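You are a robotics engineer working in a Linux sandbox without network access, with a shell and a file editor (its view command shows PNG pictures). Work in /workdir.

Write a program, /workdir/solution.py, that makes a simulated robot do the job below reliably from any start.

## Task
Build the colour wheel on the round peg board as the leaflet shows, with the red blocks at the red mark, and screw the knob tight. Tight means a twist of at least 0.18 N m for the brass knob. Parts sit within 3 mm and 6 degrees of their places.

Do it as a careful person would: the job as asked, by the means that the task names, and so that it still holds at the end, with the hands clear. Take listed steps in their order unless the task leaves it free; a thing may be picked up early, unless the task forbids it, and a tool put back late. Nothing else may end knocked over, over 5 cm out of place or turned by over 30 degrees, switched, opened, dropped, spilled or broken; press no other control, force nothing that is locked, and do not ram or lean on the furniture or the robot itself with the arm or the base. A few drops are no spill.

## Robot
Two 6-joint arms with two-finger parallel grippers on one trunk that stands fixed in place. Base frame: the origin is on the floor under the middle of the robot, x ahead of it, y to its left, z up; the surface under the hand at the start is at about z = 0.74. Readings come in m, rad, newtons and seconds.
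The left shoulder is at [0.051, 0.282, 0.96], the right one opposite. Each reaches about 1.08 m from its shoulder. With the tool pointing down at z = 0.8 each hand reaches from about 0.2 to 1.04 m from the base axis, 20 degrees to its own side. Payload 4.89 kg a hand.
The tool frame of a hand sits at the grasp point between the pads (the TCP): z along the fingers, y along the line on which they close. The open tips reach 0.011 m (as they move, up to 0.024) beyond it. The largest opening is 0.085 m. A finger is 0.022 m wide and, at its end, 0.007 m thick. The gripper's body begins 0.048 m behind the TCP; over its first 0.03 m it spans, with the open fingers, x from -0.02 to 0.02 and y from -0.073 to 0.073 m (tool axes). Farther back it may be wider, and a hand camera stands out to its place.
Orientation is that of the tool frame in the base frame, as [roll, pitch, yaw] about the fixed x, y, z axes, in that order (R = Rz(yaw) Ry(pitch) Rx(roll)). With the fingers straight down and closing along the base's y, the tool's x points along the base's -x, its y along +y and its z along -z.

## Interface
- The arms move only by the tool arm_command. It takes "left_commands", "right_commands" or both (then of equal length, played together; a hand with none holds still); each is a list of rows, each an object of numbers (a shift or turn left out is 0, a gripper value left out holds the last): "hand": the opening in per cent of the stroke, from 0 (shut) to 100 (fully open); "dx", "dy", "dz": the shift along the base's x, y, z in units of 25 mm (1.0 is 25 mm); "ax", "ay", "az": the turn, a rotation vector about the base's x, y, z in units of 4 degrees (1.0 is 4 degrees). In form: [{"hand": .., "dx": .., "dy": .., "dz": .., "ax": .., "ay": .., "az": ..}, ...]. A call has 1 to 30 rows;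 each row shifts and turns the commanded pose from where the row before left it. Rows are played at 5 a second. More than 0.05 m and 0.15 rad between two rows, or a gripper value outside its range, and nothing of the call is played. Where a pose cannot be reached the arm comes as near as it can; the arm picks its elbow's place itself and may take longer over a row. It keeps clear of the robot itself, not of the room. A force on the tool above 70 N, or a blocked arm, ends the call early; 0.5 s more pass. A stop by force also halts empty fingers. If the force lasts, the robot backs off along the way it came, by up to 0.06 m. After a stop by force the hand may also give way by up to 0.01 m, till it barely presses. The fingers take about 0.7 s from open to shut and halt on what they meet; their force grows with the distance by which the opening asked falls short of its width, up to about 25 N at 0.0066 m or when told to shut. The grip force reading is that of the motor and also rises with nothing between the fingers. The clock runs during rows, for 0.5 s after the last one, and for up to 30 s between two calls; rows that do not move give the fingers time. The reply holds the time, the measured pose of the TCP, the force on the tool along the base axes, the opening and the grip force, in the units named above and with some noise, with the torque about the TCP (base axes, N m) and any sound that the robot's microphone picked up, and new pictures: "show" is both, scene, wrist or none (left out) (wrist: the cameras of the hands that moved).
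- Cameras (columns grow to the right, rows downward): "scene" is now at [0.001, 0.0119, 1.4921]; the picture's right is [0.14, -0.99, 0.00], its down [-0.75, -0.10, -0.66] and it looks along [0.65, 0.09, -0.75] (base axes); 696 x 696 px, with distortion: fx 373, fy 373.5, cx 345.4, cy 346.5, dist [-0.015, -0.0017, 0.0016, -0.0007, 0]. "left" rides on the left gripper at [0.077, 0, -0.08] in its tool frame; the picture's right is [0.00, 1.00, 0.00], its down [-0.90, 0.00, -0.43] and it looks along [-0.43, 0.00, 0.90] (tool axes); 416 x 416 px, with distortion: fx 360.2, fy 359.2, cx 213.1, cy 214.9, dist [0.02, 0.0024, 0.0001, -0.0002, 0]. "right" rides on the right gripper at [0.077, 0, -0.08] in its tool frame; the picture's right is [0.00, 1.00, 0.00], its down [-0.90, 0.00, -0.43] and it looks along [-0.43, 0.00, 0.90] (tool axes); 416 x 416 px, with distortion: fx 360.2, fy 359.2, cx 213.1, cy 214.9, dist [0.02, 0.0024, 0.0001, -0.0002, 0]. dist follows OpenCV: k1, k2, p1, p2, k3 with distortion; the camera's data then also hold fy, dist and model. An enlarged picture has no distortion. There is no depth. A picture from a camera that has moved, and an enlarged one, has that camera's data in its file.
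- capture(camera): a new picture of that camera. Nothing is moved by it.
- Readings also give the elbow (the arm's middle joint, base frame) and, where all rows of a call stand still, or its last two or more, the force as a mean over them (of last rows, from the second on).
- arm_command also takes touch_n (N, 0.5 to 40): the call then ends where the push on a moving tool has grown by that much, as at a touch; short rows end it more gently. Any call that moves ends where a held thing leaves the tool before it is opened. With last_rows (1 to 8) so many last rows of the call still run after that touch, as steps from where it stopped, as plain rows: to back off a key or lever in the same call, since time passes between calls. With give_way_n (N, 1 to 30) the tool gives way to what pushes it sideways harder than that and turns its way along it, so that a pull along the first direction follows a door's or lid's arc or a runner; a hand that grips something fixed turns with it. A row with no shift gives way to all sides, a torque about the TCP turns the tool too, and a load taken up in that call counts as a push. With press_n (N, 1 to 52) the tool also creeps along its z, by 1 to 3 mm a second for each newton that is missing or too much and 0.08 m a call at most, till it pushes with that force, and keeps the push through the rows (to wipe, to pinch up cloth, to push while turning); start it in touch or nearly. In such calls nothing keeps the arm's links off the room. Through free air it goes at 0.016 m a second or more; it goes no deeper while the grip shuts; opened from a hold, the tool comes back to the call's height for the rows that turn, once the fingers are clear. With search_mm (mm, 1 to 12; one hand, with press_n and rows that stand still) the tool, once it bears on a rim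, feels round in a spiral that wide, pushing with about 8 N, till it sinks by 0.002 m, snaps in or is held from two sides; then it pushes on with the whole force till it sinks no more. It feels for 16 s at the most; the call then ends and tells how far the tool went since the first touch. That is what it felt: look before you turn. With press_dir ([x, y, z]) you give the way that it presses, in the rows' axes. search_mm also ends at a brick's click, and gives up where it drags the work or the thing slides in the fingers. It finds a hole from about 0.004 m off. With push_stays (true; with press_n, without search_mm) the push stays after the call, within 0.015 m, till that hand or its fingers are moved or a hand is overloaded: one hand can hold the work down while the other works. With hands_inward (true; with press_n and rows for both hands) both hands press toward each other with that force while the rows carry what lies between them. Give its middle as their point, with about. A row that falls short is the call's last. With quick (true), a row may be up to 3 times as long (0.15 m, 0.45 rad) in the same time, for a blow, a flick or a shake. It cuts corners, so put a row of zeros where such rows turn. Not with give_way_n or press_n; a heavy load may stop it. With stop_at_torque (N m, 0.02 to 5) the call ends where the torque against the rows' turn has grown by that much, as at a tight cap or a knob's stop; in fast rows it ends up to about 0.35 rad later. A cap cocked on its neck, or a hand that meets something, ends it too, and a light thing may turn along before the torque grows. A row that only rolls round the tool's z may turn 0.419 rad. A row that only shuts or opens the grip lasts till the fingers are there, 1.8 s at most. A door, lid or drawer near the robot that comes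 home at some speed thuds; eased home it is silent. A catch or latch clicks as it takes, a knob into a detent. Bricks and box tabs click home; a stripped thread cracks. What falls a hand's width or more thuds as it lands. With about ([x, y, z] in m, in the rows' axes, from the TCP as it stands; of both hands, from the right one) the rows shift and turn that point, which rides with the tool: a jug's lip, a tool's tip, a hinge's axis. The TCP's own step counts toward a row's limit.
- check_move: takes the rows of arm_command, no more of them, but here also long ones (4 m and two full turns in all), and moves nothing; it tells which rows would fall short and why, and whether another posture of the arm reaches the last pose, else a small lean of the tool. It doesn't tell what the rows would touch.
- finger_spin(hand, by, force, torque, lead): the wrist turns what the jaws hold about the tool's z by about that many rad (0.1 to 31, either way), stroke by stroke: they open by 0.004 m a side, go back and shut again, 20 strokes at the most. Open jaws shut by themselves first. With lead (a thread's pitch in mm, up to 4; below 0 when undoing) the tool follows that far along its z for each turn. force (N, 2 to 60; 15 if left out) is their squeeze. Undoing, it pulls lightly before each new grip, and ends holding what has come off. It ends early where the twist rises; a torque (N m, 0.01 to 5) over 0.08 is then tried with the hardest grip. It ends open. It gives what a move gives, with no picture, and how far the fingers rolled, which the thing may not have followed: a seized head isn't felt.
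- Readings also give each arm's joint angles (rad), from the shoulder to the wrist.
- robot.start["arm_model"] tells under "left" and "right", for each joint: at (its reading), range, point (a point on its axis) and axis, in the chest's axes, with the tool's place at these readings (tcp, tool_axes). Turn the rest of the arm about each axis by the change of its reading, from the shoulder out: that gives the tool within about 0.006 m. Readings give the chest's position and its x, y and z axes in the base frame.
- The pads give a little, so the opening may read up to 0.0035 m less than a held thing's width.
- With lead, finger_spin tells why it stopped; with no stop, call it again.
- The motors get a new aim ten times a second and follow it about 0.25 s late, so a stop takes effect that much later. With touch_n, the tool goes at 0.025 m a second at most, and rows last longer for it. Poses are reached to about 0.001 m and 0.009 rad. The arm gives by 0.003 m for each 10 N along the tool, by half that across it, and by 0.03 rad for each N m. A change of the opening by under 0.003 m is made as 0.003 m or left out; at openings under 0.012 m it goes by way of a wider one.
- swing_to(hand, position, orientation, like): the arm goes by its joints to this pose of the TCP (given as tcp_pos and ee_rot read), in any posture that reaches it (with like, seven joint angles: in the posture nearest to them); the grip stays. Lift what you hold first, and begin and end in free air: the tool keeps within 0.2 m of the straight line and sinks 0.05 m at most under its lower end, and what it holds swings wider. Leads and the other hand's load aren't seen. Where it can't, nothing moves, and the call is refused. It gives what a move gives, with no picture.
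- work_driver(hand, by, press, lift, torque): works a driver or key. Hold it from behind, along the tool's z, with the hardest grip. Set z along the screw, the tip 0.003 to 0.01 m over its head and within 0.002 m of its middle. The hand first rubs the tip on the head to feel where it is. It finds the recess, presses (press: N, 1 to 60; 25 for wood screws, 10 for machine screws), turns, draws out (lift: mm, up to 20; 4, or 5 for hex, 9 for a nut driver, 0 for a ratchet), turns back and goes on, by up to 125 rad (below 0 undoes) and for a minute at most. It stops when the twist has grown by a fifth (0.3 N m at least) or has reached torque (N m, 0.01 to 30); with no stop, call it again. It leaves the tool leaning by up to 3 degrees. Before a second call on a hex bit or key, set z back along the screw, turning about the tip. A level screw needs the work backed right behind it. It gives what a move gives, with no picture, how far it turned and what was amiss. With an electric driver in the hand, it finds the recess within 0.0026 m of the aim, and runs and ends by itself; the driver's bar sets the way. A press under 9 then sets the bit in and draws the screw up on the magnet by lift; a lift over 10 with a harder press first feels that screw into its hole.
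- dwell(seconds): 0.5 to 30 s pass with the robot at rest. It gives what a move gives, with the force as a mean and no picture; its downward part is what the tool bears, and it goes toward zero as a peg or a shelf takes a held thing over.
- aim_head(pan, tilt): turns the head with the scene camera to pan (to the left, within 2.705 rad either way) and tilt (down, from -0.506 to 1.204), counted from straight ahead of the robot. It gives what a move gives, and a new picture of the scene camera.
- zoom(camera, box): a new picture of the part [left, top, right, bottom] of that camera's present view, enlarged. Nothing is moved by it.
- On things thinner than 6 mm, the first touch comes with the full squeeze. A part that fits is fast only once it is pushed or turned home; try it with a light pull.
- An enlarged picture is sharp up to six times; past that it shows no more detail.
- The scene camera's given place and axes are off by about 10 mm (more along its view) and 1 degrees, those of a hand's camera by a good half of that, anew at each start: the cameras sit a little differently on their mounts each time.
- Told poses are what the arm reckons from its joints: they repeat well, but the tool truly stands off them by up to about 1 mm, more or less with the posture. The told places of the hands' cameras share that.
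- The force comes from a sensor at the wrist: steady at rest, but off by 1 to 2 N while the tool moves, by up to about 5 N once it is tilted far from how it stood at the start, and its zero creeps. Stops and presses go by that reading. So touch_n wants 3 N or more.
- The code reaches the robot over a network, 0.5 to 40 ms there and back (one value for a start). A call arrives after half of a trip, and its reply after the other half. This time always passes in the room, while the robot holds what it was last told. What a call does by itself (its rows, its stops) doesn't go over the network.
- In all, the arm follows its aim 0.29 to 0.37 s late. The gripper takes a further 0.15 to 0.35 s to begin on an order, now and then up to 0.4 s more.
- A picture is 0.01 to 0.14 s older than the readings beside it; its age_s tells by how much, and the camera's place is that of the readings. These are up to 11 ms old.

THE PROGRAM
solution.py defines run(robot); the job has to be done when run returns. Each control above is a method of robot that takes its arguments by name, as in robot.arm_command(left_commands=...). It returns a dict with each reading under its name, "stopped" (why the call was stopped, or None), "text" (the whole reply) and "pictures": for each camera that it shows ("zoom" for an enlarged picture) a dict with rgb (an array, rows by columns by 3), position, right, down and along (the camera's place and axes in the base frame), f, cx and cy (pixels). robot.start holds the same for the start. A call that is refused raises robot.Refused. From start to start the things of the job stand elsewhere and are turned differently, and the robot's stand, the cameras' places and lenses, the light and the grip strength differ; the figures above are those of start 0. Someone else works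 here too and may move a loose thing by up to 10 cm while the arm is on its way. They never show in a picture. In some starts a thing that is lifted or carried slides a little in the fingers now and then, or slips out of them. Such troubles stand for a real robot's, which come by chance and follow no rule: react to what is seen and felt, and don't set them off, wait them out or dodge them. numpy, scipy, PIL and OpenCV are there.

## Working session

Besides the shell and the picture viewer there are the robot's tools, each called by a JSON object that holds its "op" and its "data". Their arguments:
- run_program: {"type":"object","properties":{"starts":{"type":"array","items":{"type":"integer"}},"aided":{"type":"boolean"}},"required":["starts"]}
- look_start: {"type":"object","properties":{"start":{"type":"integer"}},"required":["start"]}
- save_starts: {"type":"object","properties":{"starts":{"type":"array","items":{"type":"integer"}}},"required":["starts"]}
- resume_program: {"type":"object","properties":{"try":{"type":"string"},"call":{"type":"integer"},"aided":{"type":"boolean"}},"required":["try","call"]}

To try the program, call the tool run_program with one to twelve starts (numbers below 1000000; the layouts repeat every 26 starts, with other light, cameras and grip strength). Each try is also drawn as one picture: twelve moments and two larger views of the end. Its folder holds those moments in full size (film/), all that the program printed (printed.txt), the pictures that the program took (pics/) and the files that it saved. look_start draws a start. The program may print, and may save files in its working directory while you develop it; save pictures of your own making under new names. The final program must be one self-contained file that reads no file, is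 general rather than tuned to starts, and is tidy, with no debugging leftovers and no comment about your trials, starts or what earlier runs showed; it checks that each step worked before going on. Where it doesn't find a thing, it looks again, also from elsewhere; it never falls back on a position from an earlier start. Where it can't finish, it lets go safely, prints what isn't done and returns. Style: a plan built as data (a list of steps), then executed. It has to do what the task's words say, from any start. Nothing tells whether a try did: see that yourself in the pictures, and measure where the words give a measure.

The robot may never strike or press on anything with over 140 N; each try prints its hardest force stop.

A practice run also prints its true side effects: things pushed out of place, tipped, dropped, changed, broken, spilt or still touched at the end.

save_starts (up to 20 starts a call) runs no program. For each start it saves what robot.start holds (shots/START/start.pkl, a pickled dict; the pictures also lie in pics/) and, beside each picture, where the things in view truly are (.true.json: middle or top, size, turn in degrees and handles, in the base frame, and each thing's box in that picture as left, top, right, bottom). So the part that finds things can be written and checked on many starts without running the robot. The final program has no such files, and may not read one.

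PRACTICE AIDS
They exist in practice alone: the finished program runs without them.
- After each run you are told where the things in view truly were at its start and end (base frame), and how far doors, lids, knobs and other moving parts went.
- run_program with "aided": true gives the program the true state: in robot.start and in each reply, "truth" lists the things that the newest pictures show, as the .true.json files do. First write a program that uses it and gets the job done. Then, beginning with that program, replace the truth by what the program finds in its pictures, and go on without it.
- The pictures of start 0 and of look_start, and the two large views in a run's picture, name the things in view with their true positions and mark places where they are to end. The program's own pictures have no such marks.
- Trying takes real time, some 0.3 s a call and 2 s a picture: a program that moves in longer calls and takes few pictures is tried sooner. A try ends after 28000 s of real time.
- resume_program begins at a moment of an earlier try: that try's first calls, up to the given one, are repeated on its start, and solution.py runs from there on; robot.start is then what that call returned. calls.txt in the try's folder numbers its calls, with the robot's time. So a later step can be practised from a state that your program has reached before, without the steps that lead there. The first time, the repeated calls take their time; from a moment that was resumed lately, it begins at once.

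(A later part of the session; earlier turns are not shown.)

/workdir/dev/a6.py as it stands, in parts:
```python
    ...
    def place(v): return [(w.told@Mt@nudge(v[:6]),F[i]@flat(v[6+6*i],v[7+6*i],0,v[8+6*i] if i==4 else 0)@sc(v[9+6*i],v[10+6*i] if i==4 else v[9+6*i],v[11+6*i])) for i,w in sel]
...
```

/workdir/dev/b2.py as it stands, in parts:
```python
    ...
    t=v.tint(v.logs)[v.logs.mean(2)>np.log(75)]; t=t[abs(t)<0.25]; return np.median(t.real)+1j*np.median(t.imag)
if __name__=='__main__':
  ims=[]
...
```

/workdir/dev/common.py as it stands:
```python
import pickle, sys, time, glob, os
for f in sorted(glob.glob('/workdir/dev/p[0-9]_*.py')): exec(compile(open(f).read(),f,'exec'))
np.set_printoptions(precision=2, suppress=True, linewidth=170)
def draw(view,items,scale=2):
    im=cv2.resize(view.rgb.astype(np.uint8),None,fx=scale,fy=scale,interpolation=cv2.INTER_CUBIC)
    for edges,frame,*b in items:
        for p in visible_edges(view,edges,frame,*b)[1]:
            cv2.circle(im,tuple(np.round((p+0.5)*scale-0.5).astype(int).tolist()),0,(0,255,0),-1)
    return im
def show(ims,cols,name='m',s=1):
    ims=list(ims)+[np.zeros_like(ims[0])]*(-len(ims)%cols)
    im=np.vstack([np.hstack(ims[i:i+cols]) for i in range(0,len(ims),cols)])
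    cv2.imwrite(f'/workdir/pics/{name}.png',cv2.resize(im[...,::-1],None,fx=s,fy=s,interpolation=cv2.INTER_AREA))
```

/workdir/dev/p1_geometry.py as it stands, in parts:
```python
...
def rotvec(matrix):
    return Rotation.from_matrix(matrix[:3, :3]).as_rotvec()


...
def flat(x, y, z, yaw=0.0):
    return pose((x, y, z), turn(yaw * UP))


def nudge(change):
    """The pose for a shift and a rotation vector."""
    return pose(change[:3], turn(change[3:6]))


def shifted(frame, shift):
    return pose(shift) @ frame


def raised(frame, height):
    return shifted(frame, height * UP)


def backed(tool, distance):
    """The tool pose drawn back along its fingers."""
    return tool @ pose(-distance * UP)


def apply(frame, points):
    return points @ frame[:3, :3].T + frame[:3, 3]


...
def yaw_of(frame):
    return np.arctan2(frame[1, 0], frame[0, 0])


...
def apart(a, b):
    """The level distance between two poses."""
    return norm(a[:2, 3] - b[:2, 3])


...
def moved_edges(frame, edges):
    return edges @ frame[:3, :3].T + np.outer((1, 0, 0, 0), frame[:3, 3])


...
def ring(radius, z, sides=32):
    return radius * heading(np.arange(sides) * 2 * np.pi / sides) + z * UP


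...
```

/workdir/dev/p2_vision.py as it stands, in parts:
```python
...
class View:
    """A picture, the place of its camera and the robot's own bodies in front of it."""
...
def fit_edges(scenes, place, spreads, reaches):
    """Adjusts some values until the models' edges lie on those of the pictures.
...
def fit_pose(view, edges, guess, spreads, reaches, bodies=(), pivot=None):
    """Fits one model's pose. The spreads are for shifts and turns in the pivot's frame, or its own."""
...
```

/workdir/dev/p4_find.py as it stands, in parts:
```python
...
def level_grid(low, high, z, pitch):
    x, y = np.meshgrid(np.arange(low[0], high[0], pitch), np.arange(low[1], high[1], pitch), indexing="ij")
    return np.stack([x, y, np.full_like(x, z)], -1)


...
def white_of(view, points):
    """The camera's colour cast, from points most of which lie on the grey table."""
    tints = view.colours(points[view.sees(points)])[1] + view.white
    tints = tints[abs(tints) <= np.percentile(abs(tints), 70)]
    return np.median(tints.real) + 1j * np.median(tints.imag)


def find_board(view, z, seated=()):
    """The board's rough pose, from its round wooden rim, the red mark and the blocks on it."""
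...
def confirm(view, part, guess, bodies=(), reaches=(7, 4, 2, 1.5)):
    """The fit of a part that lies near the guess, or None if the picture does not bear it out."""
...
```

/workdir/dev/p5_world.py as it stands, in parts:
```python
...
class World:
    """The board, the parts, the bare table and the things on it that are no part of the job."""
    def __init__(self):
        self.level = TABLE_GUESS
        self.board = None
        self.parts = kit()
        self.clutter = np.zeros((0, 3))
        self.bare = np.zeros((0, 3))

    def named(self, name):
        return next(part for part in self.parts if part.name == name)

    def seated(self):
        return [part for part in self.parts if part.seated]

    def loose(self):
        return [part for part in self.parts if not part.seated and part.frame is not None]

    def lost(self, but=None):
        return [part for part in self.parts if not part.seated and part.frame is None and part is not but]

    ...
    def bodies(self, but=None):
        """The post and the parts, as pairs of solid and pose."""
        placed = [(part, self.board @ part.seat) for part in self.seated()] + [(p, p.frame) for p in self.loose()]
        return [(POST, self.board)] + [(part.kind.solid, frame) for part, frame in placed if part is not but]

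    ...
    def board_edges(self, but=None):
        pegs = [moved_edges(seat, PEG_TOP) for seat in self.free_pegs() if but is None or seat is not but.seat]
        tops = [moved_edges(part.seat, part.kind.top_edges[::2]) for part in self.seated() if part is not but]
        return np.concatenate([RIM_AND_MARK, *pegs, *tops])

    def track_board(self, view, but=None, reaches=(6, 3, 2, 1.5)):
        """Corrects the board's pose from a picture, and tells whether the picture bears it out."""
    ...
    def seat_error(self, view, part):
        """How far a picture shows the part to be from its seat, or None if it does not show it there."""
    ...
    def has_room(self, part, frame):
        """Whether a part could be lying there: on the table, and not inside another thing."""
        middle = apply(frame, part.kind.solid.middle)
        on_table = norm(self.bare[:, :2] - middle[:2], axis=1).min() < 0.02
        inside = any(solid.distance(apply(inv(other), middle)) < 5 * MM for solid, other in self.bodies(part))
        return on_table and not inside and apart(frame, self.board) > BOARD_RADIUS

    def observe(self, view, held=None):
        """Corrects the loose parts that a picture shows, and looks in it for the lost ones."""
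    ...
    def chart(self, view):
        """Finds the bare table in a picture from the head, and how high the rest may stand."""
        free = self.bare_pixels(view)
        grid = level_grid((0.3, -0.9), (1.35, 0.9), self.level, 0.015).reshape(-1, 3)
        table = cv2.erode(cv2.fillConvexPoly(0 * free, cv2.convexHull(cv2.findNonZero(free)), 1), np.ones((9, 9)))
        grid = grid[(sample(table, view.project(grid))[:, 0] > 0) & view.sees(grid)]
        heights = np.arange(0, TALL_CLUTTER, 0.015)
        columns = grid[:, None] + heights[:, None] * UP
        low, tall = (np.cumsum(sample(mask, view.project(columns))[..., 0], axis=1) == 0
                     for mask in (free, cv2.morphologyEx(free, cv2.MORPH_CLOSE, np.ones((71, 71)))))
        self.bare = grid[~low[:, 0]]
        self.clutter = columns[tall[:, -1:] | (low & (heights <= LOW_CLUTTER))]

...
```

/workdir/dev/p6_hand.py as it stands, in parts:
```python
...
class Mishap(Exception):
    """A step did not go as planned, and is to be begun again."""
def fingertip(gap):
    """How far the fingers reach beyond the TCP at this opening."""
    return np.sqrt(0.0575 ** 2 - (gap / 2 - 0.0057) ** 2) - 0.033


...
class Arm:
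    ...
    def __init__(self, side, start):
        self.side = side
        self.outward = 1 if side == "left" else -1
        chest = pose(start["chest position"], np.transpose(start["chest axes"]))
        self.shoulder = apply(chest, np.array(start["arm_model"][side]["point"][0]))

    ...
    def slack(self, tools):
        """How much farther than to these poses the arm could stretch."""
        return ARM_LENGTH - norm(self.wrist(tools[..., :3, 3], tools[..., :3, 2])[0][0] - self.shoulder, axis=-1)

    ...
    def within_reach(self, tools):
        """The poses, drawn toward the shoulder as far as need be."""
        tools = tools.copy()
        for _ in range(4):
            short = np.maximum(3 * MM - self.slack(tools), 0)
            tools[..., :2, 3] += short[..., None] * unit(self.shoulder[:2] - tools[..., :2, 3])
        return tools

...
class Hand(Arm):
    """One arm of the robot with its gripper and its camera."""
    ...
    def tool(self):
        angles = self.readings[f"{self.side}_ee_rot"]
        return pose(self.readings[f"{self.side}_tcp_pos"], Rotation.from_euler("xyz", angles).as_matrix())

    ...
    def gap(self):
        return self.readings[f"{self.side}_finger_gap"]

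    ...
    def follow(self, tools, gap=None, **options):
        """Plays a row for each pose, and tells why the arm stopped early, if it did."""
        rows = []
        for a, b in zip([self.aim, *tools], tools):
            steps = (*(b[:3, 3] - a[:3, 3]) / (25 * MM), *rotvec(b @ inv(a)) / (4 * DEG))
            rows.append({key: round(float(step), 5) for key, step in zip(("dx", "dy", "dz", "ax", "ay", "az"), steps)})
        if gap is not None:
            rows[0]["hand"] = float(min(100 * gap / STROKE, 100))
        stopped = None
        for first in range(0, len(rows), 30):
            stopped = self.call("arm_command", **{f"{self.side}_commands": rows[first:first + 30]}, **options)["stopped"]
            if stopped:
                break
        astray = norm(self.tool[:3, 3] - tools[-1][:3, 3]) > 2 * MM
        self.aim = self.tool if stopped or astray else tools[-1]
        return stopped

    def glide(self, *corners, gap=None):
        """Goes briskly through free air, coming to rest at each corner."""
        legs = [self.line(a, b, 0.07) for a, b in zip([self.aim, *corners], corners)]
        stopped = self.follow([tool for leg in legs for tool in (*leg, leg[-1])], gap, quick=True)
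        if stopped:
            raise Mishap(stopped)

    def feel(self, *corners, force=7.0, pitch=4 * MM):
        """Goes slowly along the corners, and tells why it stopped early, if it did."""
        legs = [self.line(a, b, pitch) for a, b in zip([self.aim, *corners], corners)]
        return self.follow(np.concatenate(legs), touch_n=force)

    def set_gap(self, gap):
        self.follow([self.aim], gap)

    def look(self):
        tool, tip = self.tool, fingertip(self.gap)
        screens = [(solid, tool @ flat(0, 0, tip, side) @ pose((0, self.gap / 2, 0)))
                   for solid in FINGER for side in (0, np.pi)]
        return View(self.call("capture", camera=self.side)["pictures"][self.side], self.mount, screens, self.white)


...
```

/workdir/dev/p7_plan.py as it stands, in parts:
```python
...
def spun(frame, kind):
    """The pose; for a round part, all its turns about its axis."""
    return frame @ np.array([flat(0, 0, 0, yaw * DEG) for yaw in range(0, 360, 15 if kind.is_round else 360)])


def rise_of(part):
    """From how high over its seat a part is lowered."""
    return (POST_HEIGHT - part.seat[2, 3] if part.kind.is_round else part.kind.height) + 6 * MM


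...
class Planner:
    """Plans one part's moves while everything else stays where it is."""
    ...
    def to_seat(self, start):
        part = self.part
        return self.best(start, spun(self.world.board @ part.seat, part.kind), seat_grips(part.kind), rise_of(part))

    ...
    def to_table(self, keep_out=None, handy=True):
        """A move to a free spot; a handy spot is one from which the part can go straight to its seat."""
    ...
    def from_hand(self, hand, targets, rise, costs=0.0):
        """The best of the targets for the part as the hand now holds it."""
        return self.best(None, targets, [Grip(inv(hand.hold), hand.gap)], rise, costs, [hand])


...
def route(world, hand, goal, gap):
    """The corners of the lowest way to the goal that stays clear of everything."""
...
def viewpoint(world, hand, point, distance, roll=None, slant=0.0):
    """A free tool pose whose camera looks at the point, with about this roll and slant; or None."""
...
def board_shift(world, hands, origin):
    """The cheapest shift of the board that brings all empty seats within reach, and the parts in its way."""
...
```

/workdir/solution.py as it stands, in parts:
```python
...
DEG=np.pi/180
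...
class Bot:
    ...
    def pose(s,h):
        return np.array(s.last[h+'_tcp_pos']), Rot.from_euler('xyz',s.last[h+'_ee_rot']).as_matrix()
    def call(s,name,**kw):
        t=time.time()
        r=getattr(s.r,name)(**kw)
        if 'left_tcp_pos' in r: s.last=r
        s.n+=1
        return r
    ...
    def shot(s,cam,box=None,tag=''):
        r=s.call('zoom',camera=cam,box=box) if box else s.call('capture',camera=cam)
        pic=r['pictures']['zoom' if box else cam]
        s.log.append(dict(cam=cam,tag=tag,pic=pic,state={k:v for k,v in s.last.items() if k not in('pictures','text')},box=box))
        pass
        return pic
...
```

```bash
cd /workdir/dev; cat > p8_build.py <<'E'


# ---------------------------------------------------------------- the steps

TRIES = 8
LOOK_BACK = 85 * MM
LOOK_UP = 25 * MM
HOLD_PLAY = (3 * MM, 0.7 * MM, 3 * MM, 0.7 * DEG, 5 * DEG, 0.7 * DEG)
# Roll, distance and slant of the pictures from which a hand camera's true place is found.
CALIBRATION_VIEWS = ((0, 0.32, 0.2), (-1.1, 0.24, 0.3), (-2.2, 0.28, 0.1), (-0.4, 0.24, 0.8),
                     (0, 0.21, 0.1), (1.1, 0.24, 0.4), (2.2, 0.28, 0.1))
THREAD_PITCH = 1.25
TIGHT = 0.18
TWIST = 0.3


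class Unfinished(Exception):
    """The job cannot go on."""


class Builder:
    def __init__(self, robot):
        self.robot = robot
        self.world = World()
        readings = dict(robot.start)
        self.hands = [Hand(side, robot, readings) for side in ("left", "right")]
        self.origin = None

    # ------------------------------------------------------------ getting about

    def travel(self, hand, goal, gap=None):
        for other in self.hands:
            if other is not hand and apart(other.aim, other.home) > 0.02:
                other.glide(*route(self.world, other, other.home, other.gap))
        hand.glide(*route(self.world, hand, goal, gap or 0), gap=gap)

    def stand_clear(self):
        for hand in self.hands:
            if apart(hand.aim, hand.home) > 0.02:
                hand.glide(*([hand.home] if self.world.board is None else route(self.world, hand, hand.home, hand.gap)))

    def look_at(self, hand, point, distance, roll=None, slant=0.0):
        """A picture of the point from the hand's camera, or None if it cannot get there."""
        tool = viewpoint(self.world, hand, point, distance, roll, slant)
        if tool is None:
            return None
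        self.travel(hand, tool, None if hand.part else STROKE)
        return hand.look()

    def nearer_hand(self, point):
        return min(self.hands, key=lambda hand: norm(point - hand.shoulder) - 0.08 * (apart(hand.aim, hand.home) > 0.02))

    def head_view(self, point, span=None):
        """A picture from the head of the table about the point, enlarged to the span if one is given."""
        x, y, z = point - self.robot.start["pictures"]["scene"]["position"]
        reply = self.robot.aim_head(pan=float(np.arctan2(y, x)), tilt=float(np.arctan2(-z, np.hypot(x, y))))
        view = View(reply["pictures"]["scene"], np.eye(4))
        if span:
            half = min(view.focal[0] * span / 2 / norm((x, y, z)), 0.48 * len(view.rgb))
            box = [round(float(v)) for v in (*(view.centre - half), *(view.centre + half))]
            view = View(self.robot.zoom(camera="scene", box=box)["pictures"]["zoom"], np.eye(4))
        view.white = white_of(view, level_grid(point - (0.15, 0.4, 0), point + (0.15, 0.4, 0), point[2], 0.01).reshape(-1, 3))
        return view

    # ------------------------------------------------------------ finding things

    def locate_board(self):
        """Finds the board roughly with the head."""
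        world = self.world
        self.stand_clear()
        for x, y in ((0.85, 0), (0.85, 0.35), (0.85, -0.35), (0.65, 0)):
            view = self.head_view(np.array([x, y, world.level]), span=1.3)
            board = find_board(view, world.level + BOARD_HEIGHT, world.seated())
            if board is not None:
                world.board = board
                return
        raise Mishap("the board is not to be seen")

    def chart_table(self):
        """Charts what stands about, after lining the head's camera up with all that is known."""
        world = self.world
        self.stand_clear()
        view = self.head_view(world.board[:3, 3] - BOARD_HEIGHT * UP, span=1.3)
        if world.loose():
            edges = np.concatenate([moved_edges(world.board, RIM_AND_MARK)]
                                   + [moved_edges(part.frame, part.kind.solid.edges[::2]) for part in world.loose()])
            fit_edges([(view, edges, ())], lambda values: [(view.told @ nudge(values), np.eye(4))],
                      [0.01] * 3 + [DEG] * 3, (22, 16, 10, 6, 3, 2))
        world.chart(view)

    def calibrate(self, side):
        """Finds the true place of a hand's camera, and of the board, from pictures of the board."""
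        world = self.world
        hand = next(hand for hand in self.hands if hand.side == side)
        hand.mount = np.eye(4)
        views = [self.look_at(hand, world.board[:3, 3], distance, roll, slant) for roll, distance, slant in CALIBRATION_VIEWS]
        views = [view for view in views if view]
        around = apply(world.board, np.vstack([ring(r, -BOARD_HEIGHT, 90) for r in (0.145, 0.16, 0.175)]))
        white = hand.white = np.mean([white_of(view, around) for view in views])
        for view in views:
            view.white = white
        guesses = [find_board(view, world.board[2, 3]) for view in views]
        guesses = np.array([guess for guess in guesses if guess is not None])
        if len(guesses) < 3:
            self.locate_board()
            raise Mishap(f"the {side} camera does not see the board")
        middle = np.median(guesses, axis=0)
        board, mount = flat(*middle[:3, 3], yaw_of(middle)), np.eye(4)
        depth = 4 * MM if self.origin is None else MM
        for edges, reaches in ((RIM_AND_MARK, (24, 16, 10, 6, 3, 2)), (world.board_edges(), (3, 2, 1.5, 1.5))):
            fit = fit_edges([(view, edges, [(POST, board)]) for view in views],
                            lambda v: [(view.told @ mount @ nudge(v), board @ flat(*v[6:])) for view in views],
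                            [6 * MM] * 3 + [0.7 * DEG] * 3 + [0.01, 0.01, depth, 3 * DEG], reaches)
            board, mount = board @ flat(*fit.values[6:]), mount @ nudge(fit.values)
        if fit.support < 0.55:
            raise Mishap(f"the {side} camera's pictures do not agree")
        hand.mount, world.board = mount, board
        if self.origin is None:
            self.origin, world.level = board, board[2, 3] - BOARD_HEIGHT

    def seek(self, near=None):
        """Looks over the table, outward from a point, until no part is lost."""
        world = self.world
        grid = level_grid((0.67, world.board[1, 3] - 0.57), (1.06, world.board[1, 3] + 0.58), world.level, 0.19).reshape(-1, 3)
        grid = [point for point in grid if norm(world.bare - point, axis=1).min() < 0.07]
        for distance, slant in ((0.33, 0.2), (0.26, 0.5)):
            left = grid + ([] if near is None else [near])
            here = near if near is not None else np.array([0.6, 1.0, 0])
            while left and world.lost():
                left.sort(key=lambda point: norm((point - here) * (0.6, 1, 0)))
                point = left.pop(0)
                here = point if near is None else near
                view = self.look_at(self.nearer_hand(point), point, distance, slant=slant)
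                if view:
                    world.observe(view)
        if world.lost():
            raise Unfinished("not found: " + ", ".join(part.name for part in world.lost()))

    def refind_board(self, hand):
        """Finds the board from high above after it has left its place."""
        world = self.world
        for slant in (0.2, 0.6):
            view = self.look_at(hand, world.board[:3, 3], 0.38, slant=slant)
            if view and hand.part:
                view.screens.append((hand.part.kind.solid, hand.tool @ hand.hold))
            guess = view and find_board(view, world.board[2, 3], world.seated())
            if guess is not None:
                world.board = guess
                if world.track_board(view, reaches=(12, 8, 4, 2, 1.5)):
                    return
        raise Mishap("the board is not where it was")

    # ------------------------------------------------------------ taking and leaving

    def take(self, part, move):
        hand, grip, world = move.hand, move.grip, self.world
        planned = part.frame
        self.last_seen = planned[:3, 3]
        self.travel(hand, hand.within_reach(backed(planned @ grip.tool, LOOK_BACK)), grip.width + OPEN_TO_TAKE)
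        view = hand.look()
        fit = confirm(view, part, planned, world.bodies(part), (12, 7, 4, 2, 1.5))
        part.frame = fit and fit.frame
        world.observe(view)
        if part.frame is None or apart(part.frame, planned) > 6 * MM or abs(yaw_of(inv(planned) @ part.frame)) > 8 * DEG:
            raise Mishap(f"the {part.name} is not where it was")
        tool = part.frame @ grip.tool
        hand.glide(backed(tool, APPROACH))
        if hand.feel(tool, pitch=5 * MM):
            self.withdraw(hand)
            raise Mishap(f"the hand met something on its way to the {part.name}")
        hand.set_gap(0)
        if abs(hand.gap - grip.width) > 4 * MM:
            self.leave(hand, grip.width + OPEN_TO_TAKE)
            raise Mishap(f"the fingers missed the {part.name}")
        hand.part, hand.hold, part.frame = part, inv(hand.tool) @ part.frame, None
        hand.hold[1, 3] = inv(grip.tool)[1, 3]
        hand.glide(raised(hand.aim, LIFT))

    def withdraw(self, hand):
        hand.glide(backed(hand.aim, APPROACH), hand.within_reach(backed(hand.aim, LOOK_BACK)))

    def leave(self, hand, gap):
        hand.part = None
        hand.set_gap(gap)
        self.withdraw(hand)

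    def carry(self, hand, target, rise):
        """Takes the held part over the target, and sees how it now sits in the fingers."""
        self.travel(hand, hand.within_reach(raised(target @ inv(hand.hold), rise + LOOK_UP)))
        view, tool, solid = hand.look(), hand.tool, hand.part.kind.solid
        pivot = tool @ pose((fingertip(hand.gap) - 5 * MM) * UP)
        fit = fit_pose(view, solid.edges, tool @ hand.hold, HOLD_PLAY, (16, 10, 6, 3, 2, 1.5), pivot=pivot)
        if fit.support < 0.3:
            raise Mishap(f"the {hand.part.name} sits askew in the fingers")
        hand.hold = inv(tool) @ fit.frame
        view.screens.append((solid, fit.frame))
        return view

    def set_down(self, hand, target):
        part = hand.part
        self.carry(hand, target, LIFT)
        tool = target @ inv(hand.hold)
        hand.glide(raised(tool, 10 * MM))
        hand.feel(tool, pitch=2.5 * MM)
        part.frame = target
        self.leave(hand, hand.gap + OPEN_TO_LEAVE)
        self.world.observe(hand.look())

    def over_seat(self, hand):
        """The pose in its seat to which the held part can go."""
        part, margin = hand.part, 2.5 * MM
        seats = spun(raised(self.world.board @ part.seat, margin), part.kind)
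        move = Planner(self.world, self.hands, part).from_hand(hand, seats, rise_of(part) - 2 * margin)
        if move is None:
            raise Mishap(f"the {part.name} cannot go to its seat as it is held")
        return raised(move.target, -margin)

    def insert(self, hand, target):
        """Lowers the held part toward its seat, and tells how high over it the part stopped."""
        part = hand.part
        view = self.carry(hand, target, rise_of(part))
        if not self.world.track_board(view, but=part):
            self.refind_board(hand)
            return np.inf
        target = self.over_seat(hand)
        tool = target @ inv(hand.hold)
        aside = np.zeros(3) if part.kind.is_round else 2 * MM * target[:3, 0]
        neck = raised(tool, rise_of(part) - 3 * MM if part.kind.is_round else part.kind.floor + 1.5 * MM)
        hand.glide(shifted(raised(tool, rise_of(part)), aside))
        hand.feel(shifted(neck, aside), neck, tool, pitch=3.5 * MM)
        return (hand.tool @ hand.hold)[2, 3] - target[2, 3]

    def put_in(self, hand, target):
        part = hand.part
        for _ in range(3):
            height = self.insert(hand, target)
            if height < (rise_of(part) - 7 * MM if part.kind is KNOB else 4.5 * MM):
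                break
            if np.isfinite(height):
                hand.glide(raised(hand.aim, rise_of(part) - height))
            target = self.over_seat(hand)
        else:
            raise Mishap(f"the {part.name} does not go in")
        if part.kind is KNOB:
            self.screw_down(hand)
        part.seated = True
        self.leave(hand, part.kind.width + OPEN_TO_LEAVE)
        view = hand.look()
        self.world.track_board(view, but=part)
        error = self.world.seat_error(view, part)
        if error is None or error > 2.5 * MM:
            print(f"the {part.name} does not look seated")

    def screw_down(self, hand):
        for _ in range(4):
            reply = hand.call("finger_spin", hand=hand.side, by=31, force=20, torque=TWIST, lead=THREAD_PITCH)
            hand.aim = hand.tool
            if reply["stopped"]:
                return

    def draw_board(self):
        """Draws the board by its post to where the arms reach all of its empty seats."""
        world = self.world
        shift, in_the_way = board_shift(world, self.hands, self.origin)
        if shift is None:
            raise Unfinished("the board is out of reach")
        if not shift.any():
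            return

    def recover(self):
        """Empties the hands and finds whatever is lost."""
        for hand in self.hands:
            if hand.part and hand.gap < 5 * MM:
                hand.part = None
                self.last_seen = np.array([*hand.tool[:2, 3], self.world.level])
            if hand.part:
                planner = Planner(self.world, self.hands, hand.part)
                spots, costs = planner.spots(hand.tool)
                move = planner.from_hand(hand, spots, LIFT, costs)
                self.set_down(hand, move.target)
        if self.world.lost():
            self.seek(self.last_seen)

    def fit(self, name):
        part = self.world.named(name)
        while not part.seated:
            self.recover()
            planner = Planner(self.world, self.hands, part)
            direct = planner.to_seat(part.frame)
            move = direct or planner.to_table() or planner.to_table(handy=False)
            if move is None:
                raise Unfinished(f"no hand can get at the {name}")
            self.take(part, move)
            (self.put_in if direct else self.set_down)(move.hand, move.target)


PLAN = [
    ("find the board", Builder.locate_board),
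    ("chart the table", Builder.chart_table),
    ("calibrate the left camera", Builder.calibrate, "left"),
    ("calibrate the right camera", Builder.calibrate, "right"),
    ("find the parts", Builder.seek),
    ("chart the table around the parts", Builder.chart_table),
    ("bring the board within reach", Builder.draw_board),
    *((f"fit the {part.name}", Builder.fit, part.name) for part in kit()),
    ("stand clear", Builder.stand_clear),
]


def run(robot):
    builder = Builder(robot)
    for index, (title, step, *arguments) in enumerate(PLAN):
        try:
            for _ in range(TRIES):
                try:
                    step(builder, *arguments)
                    break
                except Mishap as mishap:
                    print(f"{title}: {mishap}")
            else:
                raise Unfinished("it went wrong too often")
        except Unfinished as reason:
            print(f"Stopped, {reason}. Not done: " + "; ".join(row[0] for row in PLAN[index:]))
            return
    print("The wheel is built and the knob is tight.")
E
cat > devlog.py <<'E'


# ======== development only ========
import pickle, time, traceback, copy
np.set_printoptions(precision=2, suppress=True, linewidth=200)
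_L = dict(views=[], n=0, b=None, f=None)
def _log(*a):
    b = _L['b']
    _L['f'].write('[%d %.0fs] ' % (_L['n'], b.hands[0].readings['t']) + ' '.join(str(x) for x in a) + '\n'); _L['f'].flush()
def _snap(b):
    w = b.world
    return dict(level=w.level, board=w.board, parts=[(p.name, p.frame, p.seated) for p in w.parts], origin=b.origin,
                hands=[(h.mount, h.white, h.part and h.part.name, None if h.hold is None else h.hold.copy(), h.aim) for h in b.hands])
def _wrap(owner, name, after):
    inner = owner[name] if isinstance(owner, dict) else getattr(owner, name)
    def outer(*a, **k):
        r = inner(*a, **k); after(r, *a, **k); return r
    if isinstance(owner, dict): owner[name] = outer
    else: setattr(owner, name, outer)
    return inner, outer
def _d(a, b):
    m = inv(a) @ b
    return '%s mm %s deg' % (m[:3, 3] * 1e3, rotvec(m) / DEG)
class _Robot:
    def __init__(s, r): s._r = r; s.start = r.start; s.Refused = r.Refused
    def __getattr__(s, name):
        def f(**k):
            r = getattr(s._r, name)(**k); _L['n'] += 1
            if r.get('stopped'): _log('STOP', name, r['stopped'])
            if name in ('finger_spin',) or 'sound' in r or 'heard' in r['text']: _log('TEXT', [l for l in r['text'].split('\n') if not l.startswith(('left_', 'right_', 'chest', 'head'))])
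            if name in ('aim_head', 'zoom'): _L['views'].append(dict(n=_L['n'], cam='scene', pic=list(r['pictures'].values())[0], snap=_snap(_L['b'])))
            if name == 'capture': _L['views'].append(dict(n=_L['n'], cam=k['camera'], pic=r['pictures'][k['camera']], snap=_snap(_L['b']), state={a: v for a, v in _L['b'].hands[0].readings.items() if a.startswith(k['camera']) or a == 't'}))
            return r
        return f
def _ln(m): return '%s lean %.0f w %.0f to %s' % (m.hand.side, np.degrees(np.arctan2(m.grip.tool[2, 0], -m.grip.tool[2, 2])), m.grip.width * 1e3, m.target[:2, 3])
_take = Builder.take
def _take2(s, part, move):
    _log('TAKE', part.name, part.frame[:3, 3] * 1e3, _ln(move)); pickle.dump((_snap(s), s.world.clutter, s.world.bare), open('state_%d.pkl' % _L['n'], 'wb')); _take(s, part, move)
Builder.take = _take2
_carry = Builder.carry
def _carry2(s, hand, *a):
    h = hand.hold.copy(); v = _carry(s, hand, *a); _log('  hold', _d(h, hand.hold), 'gap', hand.gap, 'sup %.2f' % _L['fit'].support); return v
Builder.carry = _carry2
_wrap(globals(), 'fit_edges', lambda r, *a, **k: _L.update(fit=r))
_tb = World.track_board
def _tb2(s, view, *a, **k):
    b = s.board; r = _tb(s, view, *a, **k); _log('  board', r, _d(b, s.board), 'sup %.2f n %d' % (_L['fit'].support, _L['fit'].count)); return r
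World.track_board = _tb2
_wrap(World, 'seat_error', lambda r, s, v, p: _log('  seat', p.name, r and round(r * 1e3, 2), 'sup %.2f n %d' % (_L['fit'].support, _L['fit'].count), _L['fit'].values * (1e3, 1e3, 1e3, 57, 57, 57)))
_wrap(Builder, 'insert', lambda r, s, h, t: _log('  insert %.1f mm' % (r * 1e3), 'F', h.readings[h.side + '_force'], 'aim-tool', _d(h.aim, h.tool)))
_wrap(Builder, 'calibrate', lambda r, s, side: _log('CAL', side, _d(np.eye(4), s.hands[side == 'right'].mount), 'board', s.world.board[:3, 3] * 1e3, '%.2f' % (yaw_of(s.world.board) / DEG), 'sup %.2f' % _L['fit'].support))
def _fol(r, h, tools, *a, **k):
    if not r and norm(h.tool[:3, 3] - tools[-1][:3, 3]) > 1.2 * MM: _log('  astray', h.side, _d(tools[-1], h.tool), 'slack %.0f' % (1e3 * h.slack(tools[-1])))
_wrap(Hand, 'follow', _fol)
_run = run
_init = Builder.__init__
def _init2(s, robot):
    _init(s, robot); _L['b'] = s
    if RESUME:
        snap, s.world.clutter, s.world.bare = pickle.loads(RESUME)
        s.world.level, s.world.board, s.origin, s.last_seen = snap['level'], snap['board'], snap['origin'], None
        for p, (_, f, z) in zip(s.world.parts, snap['parts']): p.frame, p.seated = f, z
        for h, (m, w, n, hold, aim) in zip(s.hands, snap['hands']): h.mount, h.white, h.aim = m, w, aim
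Builder.__init__ = _init2
def run(robot):
    _L['f'] = open('log.txt', 'w'); t = time.process_time()
    if RESUME:
        del PLAN[:6]; robot.start.setdefault('arm_model', START['arm_model']); robot.start['pictures'] = START['pictures']
    try:
        _run(_Robot(robot))
    except Exception:
        print(traceback.format_exc()[-900:])
    print('cpu %.0f s, robot %.0f s, %d calls' % (time.process_time() - t, _L['b'].hands[0].readings['t'], _L['n']))
    pickle.dump(_L['views'], open('views.pkl', 'wb'))
RESUME = None
E
cat > mk.sh <<'E'
#!/bin/sh
cd /workdir/dev
if [ "$1" = final ]; then cat p[0-9]_*.py > ../solution.py; else cat p[0-9]_*.py devlog.py $1 > ../solution.py; fi
python3 -m py_compile ../solution.py && wc -l ../solution.py; rm -rf ../__pycache__
E
chmod +x mk.sh; ./mk.sh
```

```text
1455 ../solution.py
```

{"op": "run_program", "data": {"starts": [0]}}

```text
start 0: the program ran to its end; ended at 123 s after 111 calls; force stops 0; side effects: none; picture: runs/007_start0/film.png
truly, at the start (base frame, m): round peg board middle [0.854, 0.179, 0.79], turned -88.0 degrees; deep red block middle [0.643, 0.291, 0.749], turned 172.0 degrees; deep orange block middle [0.736, 0.362, 0.749], turned 87.0 degrees; deep yellow block middle [0.927, 0.499, 0.749], turned -74.0 degrees; deep green block middle [0.841, 0.369, 0.749], turned -78.0 degrees; deep teal block middle [0.831, 0.511, 0.749], turned -77.0 degrees; deep blue block middle [0.67, 0.537, 0.749], turned -1.0 degrees; deep purple block middle [0.656, 0.41, 0.749], turned 135.0 degrees; deep pink block middle [0.967, 0.405, 0.749], turned -164.0 degrees; pale red block middle [0.98, -0.136, 0.755], turned 89.0 degrees; pale orange block middle [0.987, -0.044, 0.755], turned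 -126.0 degrees; pale yellow block middle [0.64, -0.121, 0.755], turned 95.0 degrees; pale green block middle [0.836, -0.115, 0.755], turned -109.0 degrees; pale teal block middle [0.878, -0.012, 0.755], turned -68.0 degrees; pale blue block middle [0.653, 0.135, 0.755], turned 87.0 degrees; pale purple block middle [0.705, 0.01, 0.755], turned -79.0 degrees
truly, at the end (base frame, m): round peg board middle [0.854, 0.179, 0.79], turned -88.0 degrees; deep red block middle [0.643, 0.291, 0.749], turned 172.0 degrees; deep orange block middle [0.736, 0.362, 0.749], turned 87.0 degrees; deep yellow block middle [0.927, 0.499, 0.749], turned -74.0 degrees; deep green block middle [0.841, 0.369, 0.749], turned -78.0 degrees; deep teal block middle [0.831, 0.511, 0.749], turned -77.0 degrees; deep blue block middle [0.67, 0.537, 0.749], turned -1.0 degrees; deep purple block middle [0.656, 0.41, 0.749], turned 135.0 degrees; deep pink block middle [0.967, 0.405, 0.749], turned -164.0 degrees; pale red block middle [0.98, -0.136, 0.755], turned 89.0 degrees; pale orange block middle [0.987, -0.044, 0.755], turned -126.0 degrees; pale yellow block middle [0.64, -0.121, 0.755], turned 95.0 degrees; pale green block middle [0.836, -0.115, 0.755], turned -109.0 degrees; pale teal block middle [0.878, -0.012, 0.755], turned -68.0 degrees; pale blue block middle [0.653, 0.135, 0.755], turned 87.0 degrees; pale purple block middle [0.705, 0.01, 0.755], turned -79.0 degrees
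Stopped, not found: deep red block, deep orange block, deep yellow block, deep green block, deep teal block, deep blue block, deep purple block, deep pink block, pale red block, pale orange block, pale yellow block, pale green block, pale purple block, black hub. Not done: find the parts; chart the table around the parts; bring the board within reach; fit the deep red block; fit the deep orange block; fit the deep yellow block; fit the deep green block; fit the deep teal block; fit the deep blue block; fit the deep purple block; fit the deep pink block; fit the pale red block; fit the pale orange block; fit the pale yellow block; fit the pale green block; fit the pale teal block; fit the pale blue block; fit the pale purple block; fit the pale pink block; fit the black hub; fit the grey disc; fit the white disc; fit the brass knob; stand clear
cpu 12 s, robot 123 s, 111 calls
```

```bash
cd /workdir/dev; wc -l p?_*.py; cat ../runs/007_start0/log.txt; cat > rp.py <<'E'
from common import *
def load(run): return pickle.load(open(glob.glob(f'/workdir/runs/{run}*')[0]+'/views.pkl','rb'))
def rebuild(l):
    sn=l['snap']; w=World(); w.level,w.board=sn['level'],sn['board']
    for p,(_,f,z) in zip(w.parts,sn['parts']): p.frame,p.seated=f,z
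    if l['cam']=='scene': return w,View(l['pic'],np.eye(4)),None
    h=l['cam']; s=l['state']; m,white,held,hold,aim=sn['hands'][h=='right']
    tool=pose(s[h+'_tcp_pos'],Rotation.from_euler('xyz',s[h+'_ee_rot']).as_matrix()); gap=s[h+'_finger_gap']
    sc=[(solid,tool@flat(0,0,fingertip(gap),side)@pose((0,gap/2,0))) for solid in FINGER for side in (0,np.pi)]
    v=View(l['pic'],m,sc,white); v.tool,v.gap,v.hold=tool,gap,hold
    return w,v,held and w.named(held)
def label(im,t): cv2.putText(im,t,(4,18),0,0.6,(255,255,0),2); return im
if __name__=='__main__':
    L=load(sys.argv[1]); a,b=int(sys.argv[2]),int(sys.argv[3]); ims=[]; sc=float(sys.argv[5]) if len(sys.argv)>5 else 1
    for i,l in enumerate(L):
        if a<=l['n']<=b and l['cam']!='scene':
            w,v,held=rebuild(l); it=[(s.edges,f) for s,f in w.bodies()]+[(RIM_AND_MARK,w.board)]+([(held.kind.solid.edges,v.tool@v.hold)] if held else [])
            ims.append(label(draw(v,it if len(sys.argv)<7 else [],1),'%d %s'%(l['n'],l['cam'][0])))
    show(ims,int(sys.argv[4]),s=sc)
E
python3 rp.py 007 0 200 8 0.55
```

```text
  163 p1_geometry.py
  170 p2_vision.py
   64 p3_things.py
  127 p4_find.py
  112 p5_world.py
  193 p6_hand.py
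  226 p7_plan.py
  325 p8_build.py
 1380 total
[11 14s]   astray left [-0.29 -0.87  0.89] mm [-0.22  0.09 -0.02] deg slack 114
[13 16s]   astray left [-0.59  1.21  0.01] mm [0.05 0.19 0.07] deg slack 256
[15 18s]   astray left [-0.02  1.58 -0.03] mm [-0.12  0.19 -0.  ] deg slack 38
[17 20s]   astray left [1.19 0.9  0.58] mm [-0.09 -0.01 -0.09] deg slack 80
[19 22s]   astray left [ 1.09 -0.68  0.33] mm [ 0.23  0.03 -0.  ] deg slack 81
[39 51s]   astray left [ 1.56  0.71 -0.47] mm [-0.16  0.16  0.24] deg slack 41
[41 52s]   astray left [ 1.61  0.81 -0.51] mm [-0.05  0.23  0.18] deg slack 43
[43 54s]   astray left [ 1.25  0.57 -0.03] mm [-0.2   0.18 -0.1 ] deg slack 19
[45 57s]   astray left [0.39 1.49 0.39] mm [-0.03  0.03  0.13] deg slack 25
[47 59s]   astray left [0.64 1.04 0.36] mm [-0.16  0.04  0.25] deg slack 230
[51 62s]   astray left [0.79 0.2  0.89] mm [0.13 0.15 0.06] deg slack 36
[53 64s]   astray left [1.32 0.69 0.14] mm [-0.06 -0.16  0.08] deg slack 25
[55 66s]   astray left [ 0.84  0.91 -0.18] mm [-0.04  0.03  0.15] deg slack 24
[57 68s]   astray left [0.97 0.37 0.9 ] mm [-0.28 -0.1  -0.2 ] deg slack 63
[59 69s]   astray left [1.4  1.09 0.61] mm [-0.14 -0.3   0.2 ] deg slack 103
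[62 75s]   astray right [ 0.94 -0.72  1.04] mm [ 0.24  0.08 -0.08] deg slack 235
[64 77s]   astray right [ 1.09 -0.34  1.33] mm [ 0.13  0.08 -0.08] deg slack 70
[66 79s]   astray right [ 2.1  -0.06  0.84] mm [ 0.14 -0.    0.08] deg slack 17
[79 92s]   astray left [0.16 1.24 0.44] mm [0.34 0.06 0.11] deg slack 18
[83 95s]   astray left [ 0.05  1.4  -0.25] mm [ 0.19 -0.1   0.21] deg slack 122
[85 98s]   astray left [-0.72  1.07 -0.04] mm [0.19 0.01 0.21] deg slack 307
[93 106s]   astray left [0.42 1.18 0.36] mm [-0.08  0.06  0.08] deg slack 23
[95 107s]   astray left [ 0.38  1.3  -1.05] mm [ 0.02 -0.11  0.15] deg slack 20
[97 109s]   astray left [ 0.33  0.95 -0.92] mm [0.02 0.01 0.14] deg slack 183
[99 112s]   astray left [-1.1  1.1  0.1] mm [ 0.02 -0.11  0.09] deg slack 349
[100 114s]   astray right [-1.25 -0.19  0.5 ] mm [-0.13 -0.   -0.01] deg slack 315
```

View /workdir/pics/m.png

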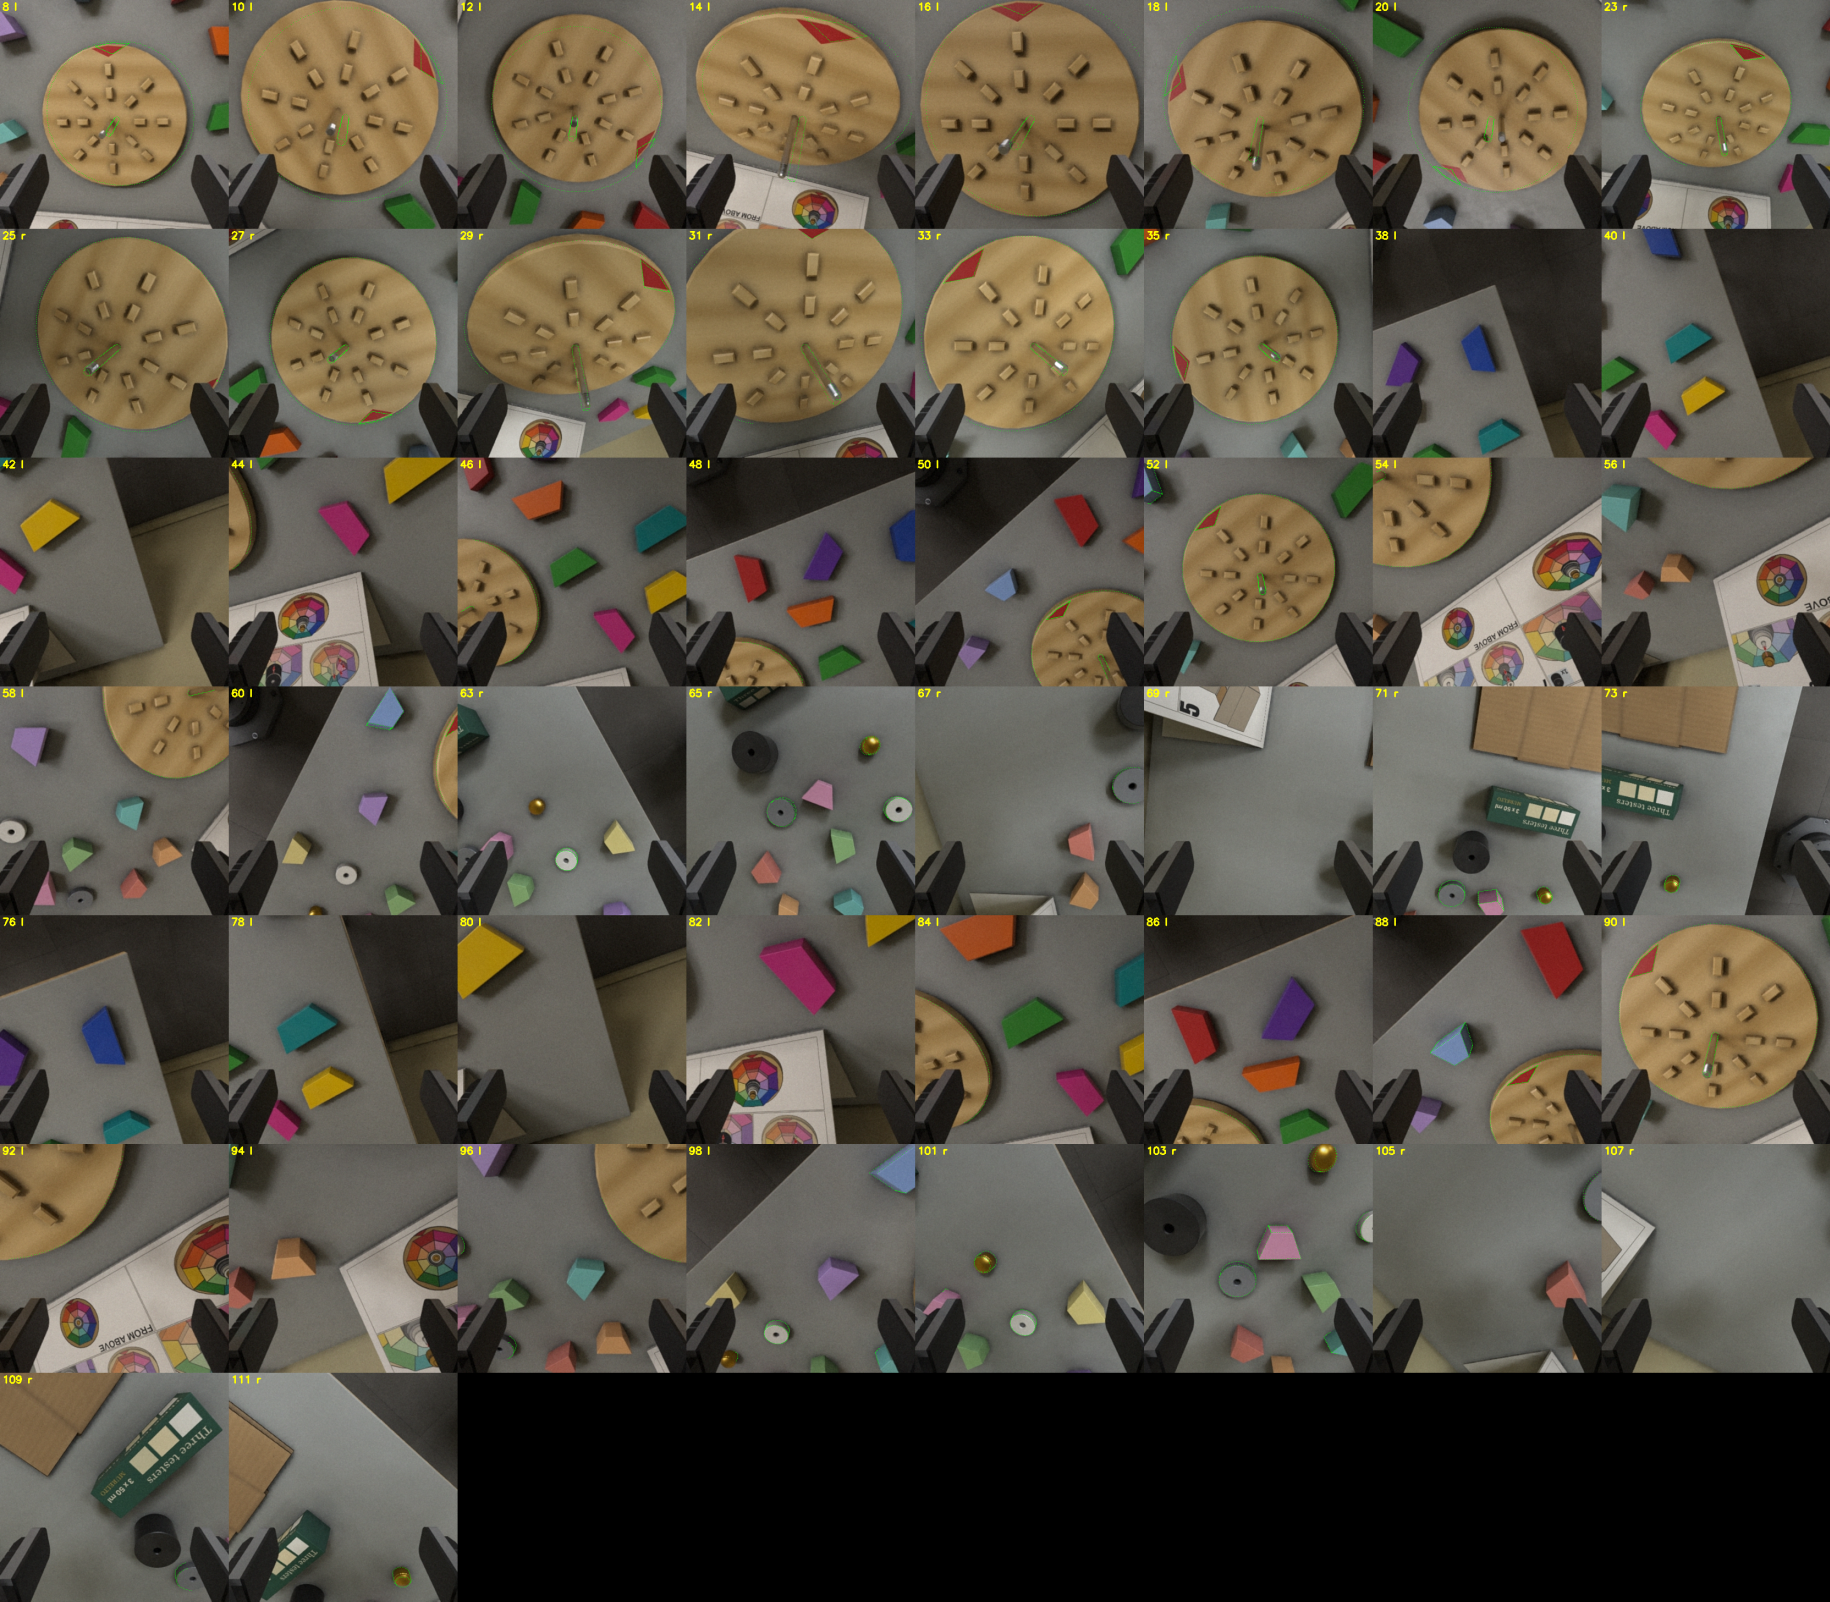

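```bash
cd /workdir/dev; cat > b7.py <<'E'
from rp import *
L=load(sys.argv[1]); out=[]
for l in L:
    if l['cam']=='scene': continue
    w,v,_=rebuild(l); aim=l['snap']['hands'][l['cam']=='right'][4]
    out.append('%d%s %s'%(l['n'],l['cam'][0],np.round((v.tool[:3,3]-aim[:3,3])*1e3,1)))
print(' '.join(out))
sn=L[-1]['snap']
for h in sn['hands']: print(h[0][:3,3]*1e3,rotvec(h[0])/DEG,h[1])
print(sn['board'][:3,3]*1e3,sn['level'],sn['origin'][:3,3]*1e3)
E
python3 b7.py 007
```

```text
8l [-0.3  0.3 -0.2] 10l [ 0.3  1.  -0.5] 12l [ 0.7  0.6 -0.9] 14l [0.2 1.3 0.1] 16l [ 0.   1.6 -0.2] 18l [ 0.2  1.5 -0.6] 20l [ 0.4  1.3 -0.1] 23r [-0.9 -0.2 -0.5] 25r [-0.1 -0.4  0.5] 27r [ 0.1 -0.9 -0.1] 29r [-0.1 -0.2 -0.3] 31r [-0.1 -0.7 -0.5] 33r [-0.3 -0.6 -0.1] 35r [ 0.4 -0.9 -0.7] 38l [ 0.2  0.8 -0.1] 40l [-1.1  1.2  0.7] 42l [-1.3  1.3  0.3] 44l [-1.   1.  -0.2] 46l [ 0.1  1.5 -0.5] 48l [-0.3  1.2 -0.3] 50l [-0.3  0.3 -0.2] 52l [-0.6  0.8 -0.7] 54l [-0.6  1.4 -0.3] 56l [-0.   1.2 -0.3] 58l [-0.1  1.2 -0.7] 60l [ 0.2  1.8 -0.4] 63r [ 0.1 -1.4 -0.7] 65r [-0.3 -1.4 -1. ] 67r [0. 0. 0.] 69r [ 0.8  0.4 -0.2] 71r [0.2 0.6 0.4] 73r [ 0.1  0.1 -0.2] 76l [ 0.5  1.1 -0.2] 78l [-0.   0.9 -0.1] 80l [ 0.3  1.2 -0.3] 82l [-0.2  0.8 -0.2] 84l [0.5 1.3 0.2] 86l [ 1.1  0.7 -0. ] 88l [ 1.  -0.1 -0.3] 90l [ 0.5  1.  -0.4] 92l [ 1.1  0.3 -0. ] 94l [ 0.5  1.1 -0.3] 96l [0.6 1.3 1. ] 98l [0.4 1.  0.9] 101r [ 0.9  0.9 -0.5] 103r [ 0.4  0.7 -0.4] 105r [ 0.4  0.6 -0.4] 107r [0.9 0.3 0. ] 109r [ 0.1  0.3 -0.2] 111r [ 0.8  0.4 -0.3]
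[-3.12  1.49 -2.52] [-0.25  0.27 -0.18] (0.05112377234867517+0.04849131185005457j)
[-1.65  1.18 -3.17] [-0.18  0.15  0.27] (0.013431344713482205+0.038696890402796606j)
[853.14 179.06 759.4 ] 0.739797826555415 [853.45 179.04 759.8 ]
```

```bash
cd /workdir/dev; python3 - <<'E'
s=open('p6_hand.py').read()
s=s.replace('''        astray = norm(self.tool[:3, 3] - tools[-1][:3, 3]) > 2 * MM
        self.aim = self.tool if stopped or astray else tools[-1]
''','''        self.aim = self.tool if stopped else tools[-1]
''')
s=s.replace('''        if stopped:
            raise Mishap(stopped)
''','''        if stopped:
            raise Mishap(stopped)
        # Rows count from the commanded pose, which is never told, so aim is drawn toward the readings.
        miss = inv(self.aim) @ self.tool
        share = 0.4 if norm(miss[:3, 3]) < 1.5 * MM else 1.0
        self.aim = self.aim @ nudge(share * np.r_[miss[:3, 3], rotvec(miss)])
''')
open('p6_hand.py','w').write(s)
s=open('p5_world.py').read()
s=s.replace('''        self.bare = np.zeros((0, 3))
''','''        self.top = np.zeros((0, 3))
        self.bare = np.zeros((0, 3))
''')
s=s.replace("norm(self.bare[:, :2] - middle[:2], axis=1).min() < 0.02","norm(self.top[:, :2] - middle[:2], axis=1).min() < 0.02")
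s=s.replace("        self.bare = grid[~low[:, 0]]\n","        self.top, self.bare = grid, grid[~low[:, 0]]\n")
open('p5_world.py','w').write(s)
s=open('devlog.py').read()
s=s.replace("s.world.clutter, s.world.bare)","s.world.clutter, s.world.bare, s.world.top)").replace("snap, s.world.clutter, s.world.bare =","snap, s.world.clutter, s.world.bare, s.world.top =")
s=s.replace("    if RESUME:\n        del PLAN","    PLAN[:] = [(r[0], getattr(Builder, r[1].__name__), *r[2:]) for r in PLAN]\n    if RESUME:\n        del PLAN")
s=s.replace("> 1.2 * MM: _log","> 1.5 * MM: _log")
open('devlog.py','w').write(s)
E
./mk.sh
```

```text
1460 ../solution.py
```

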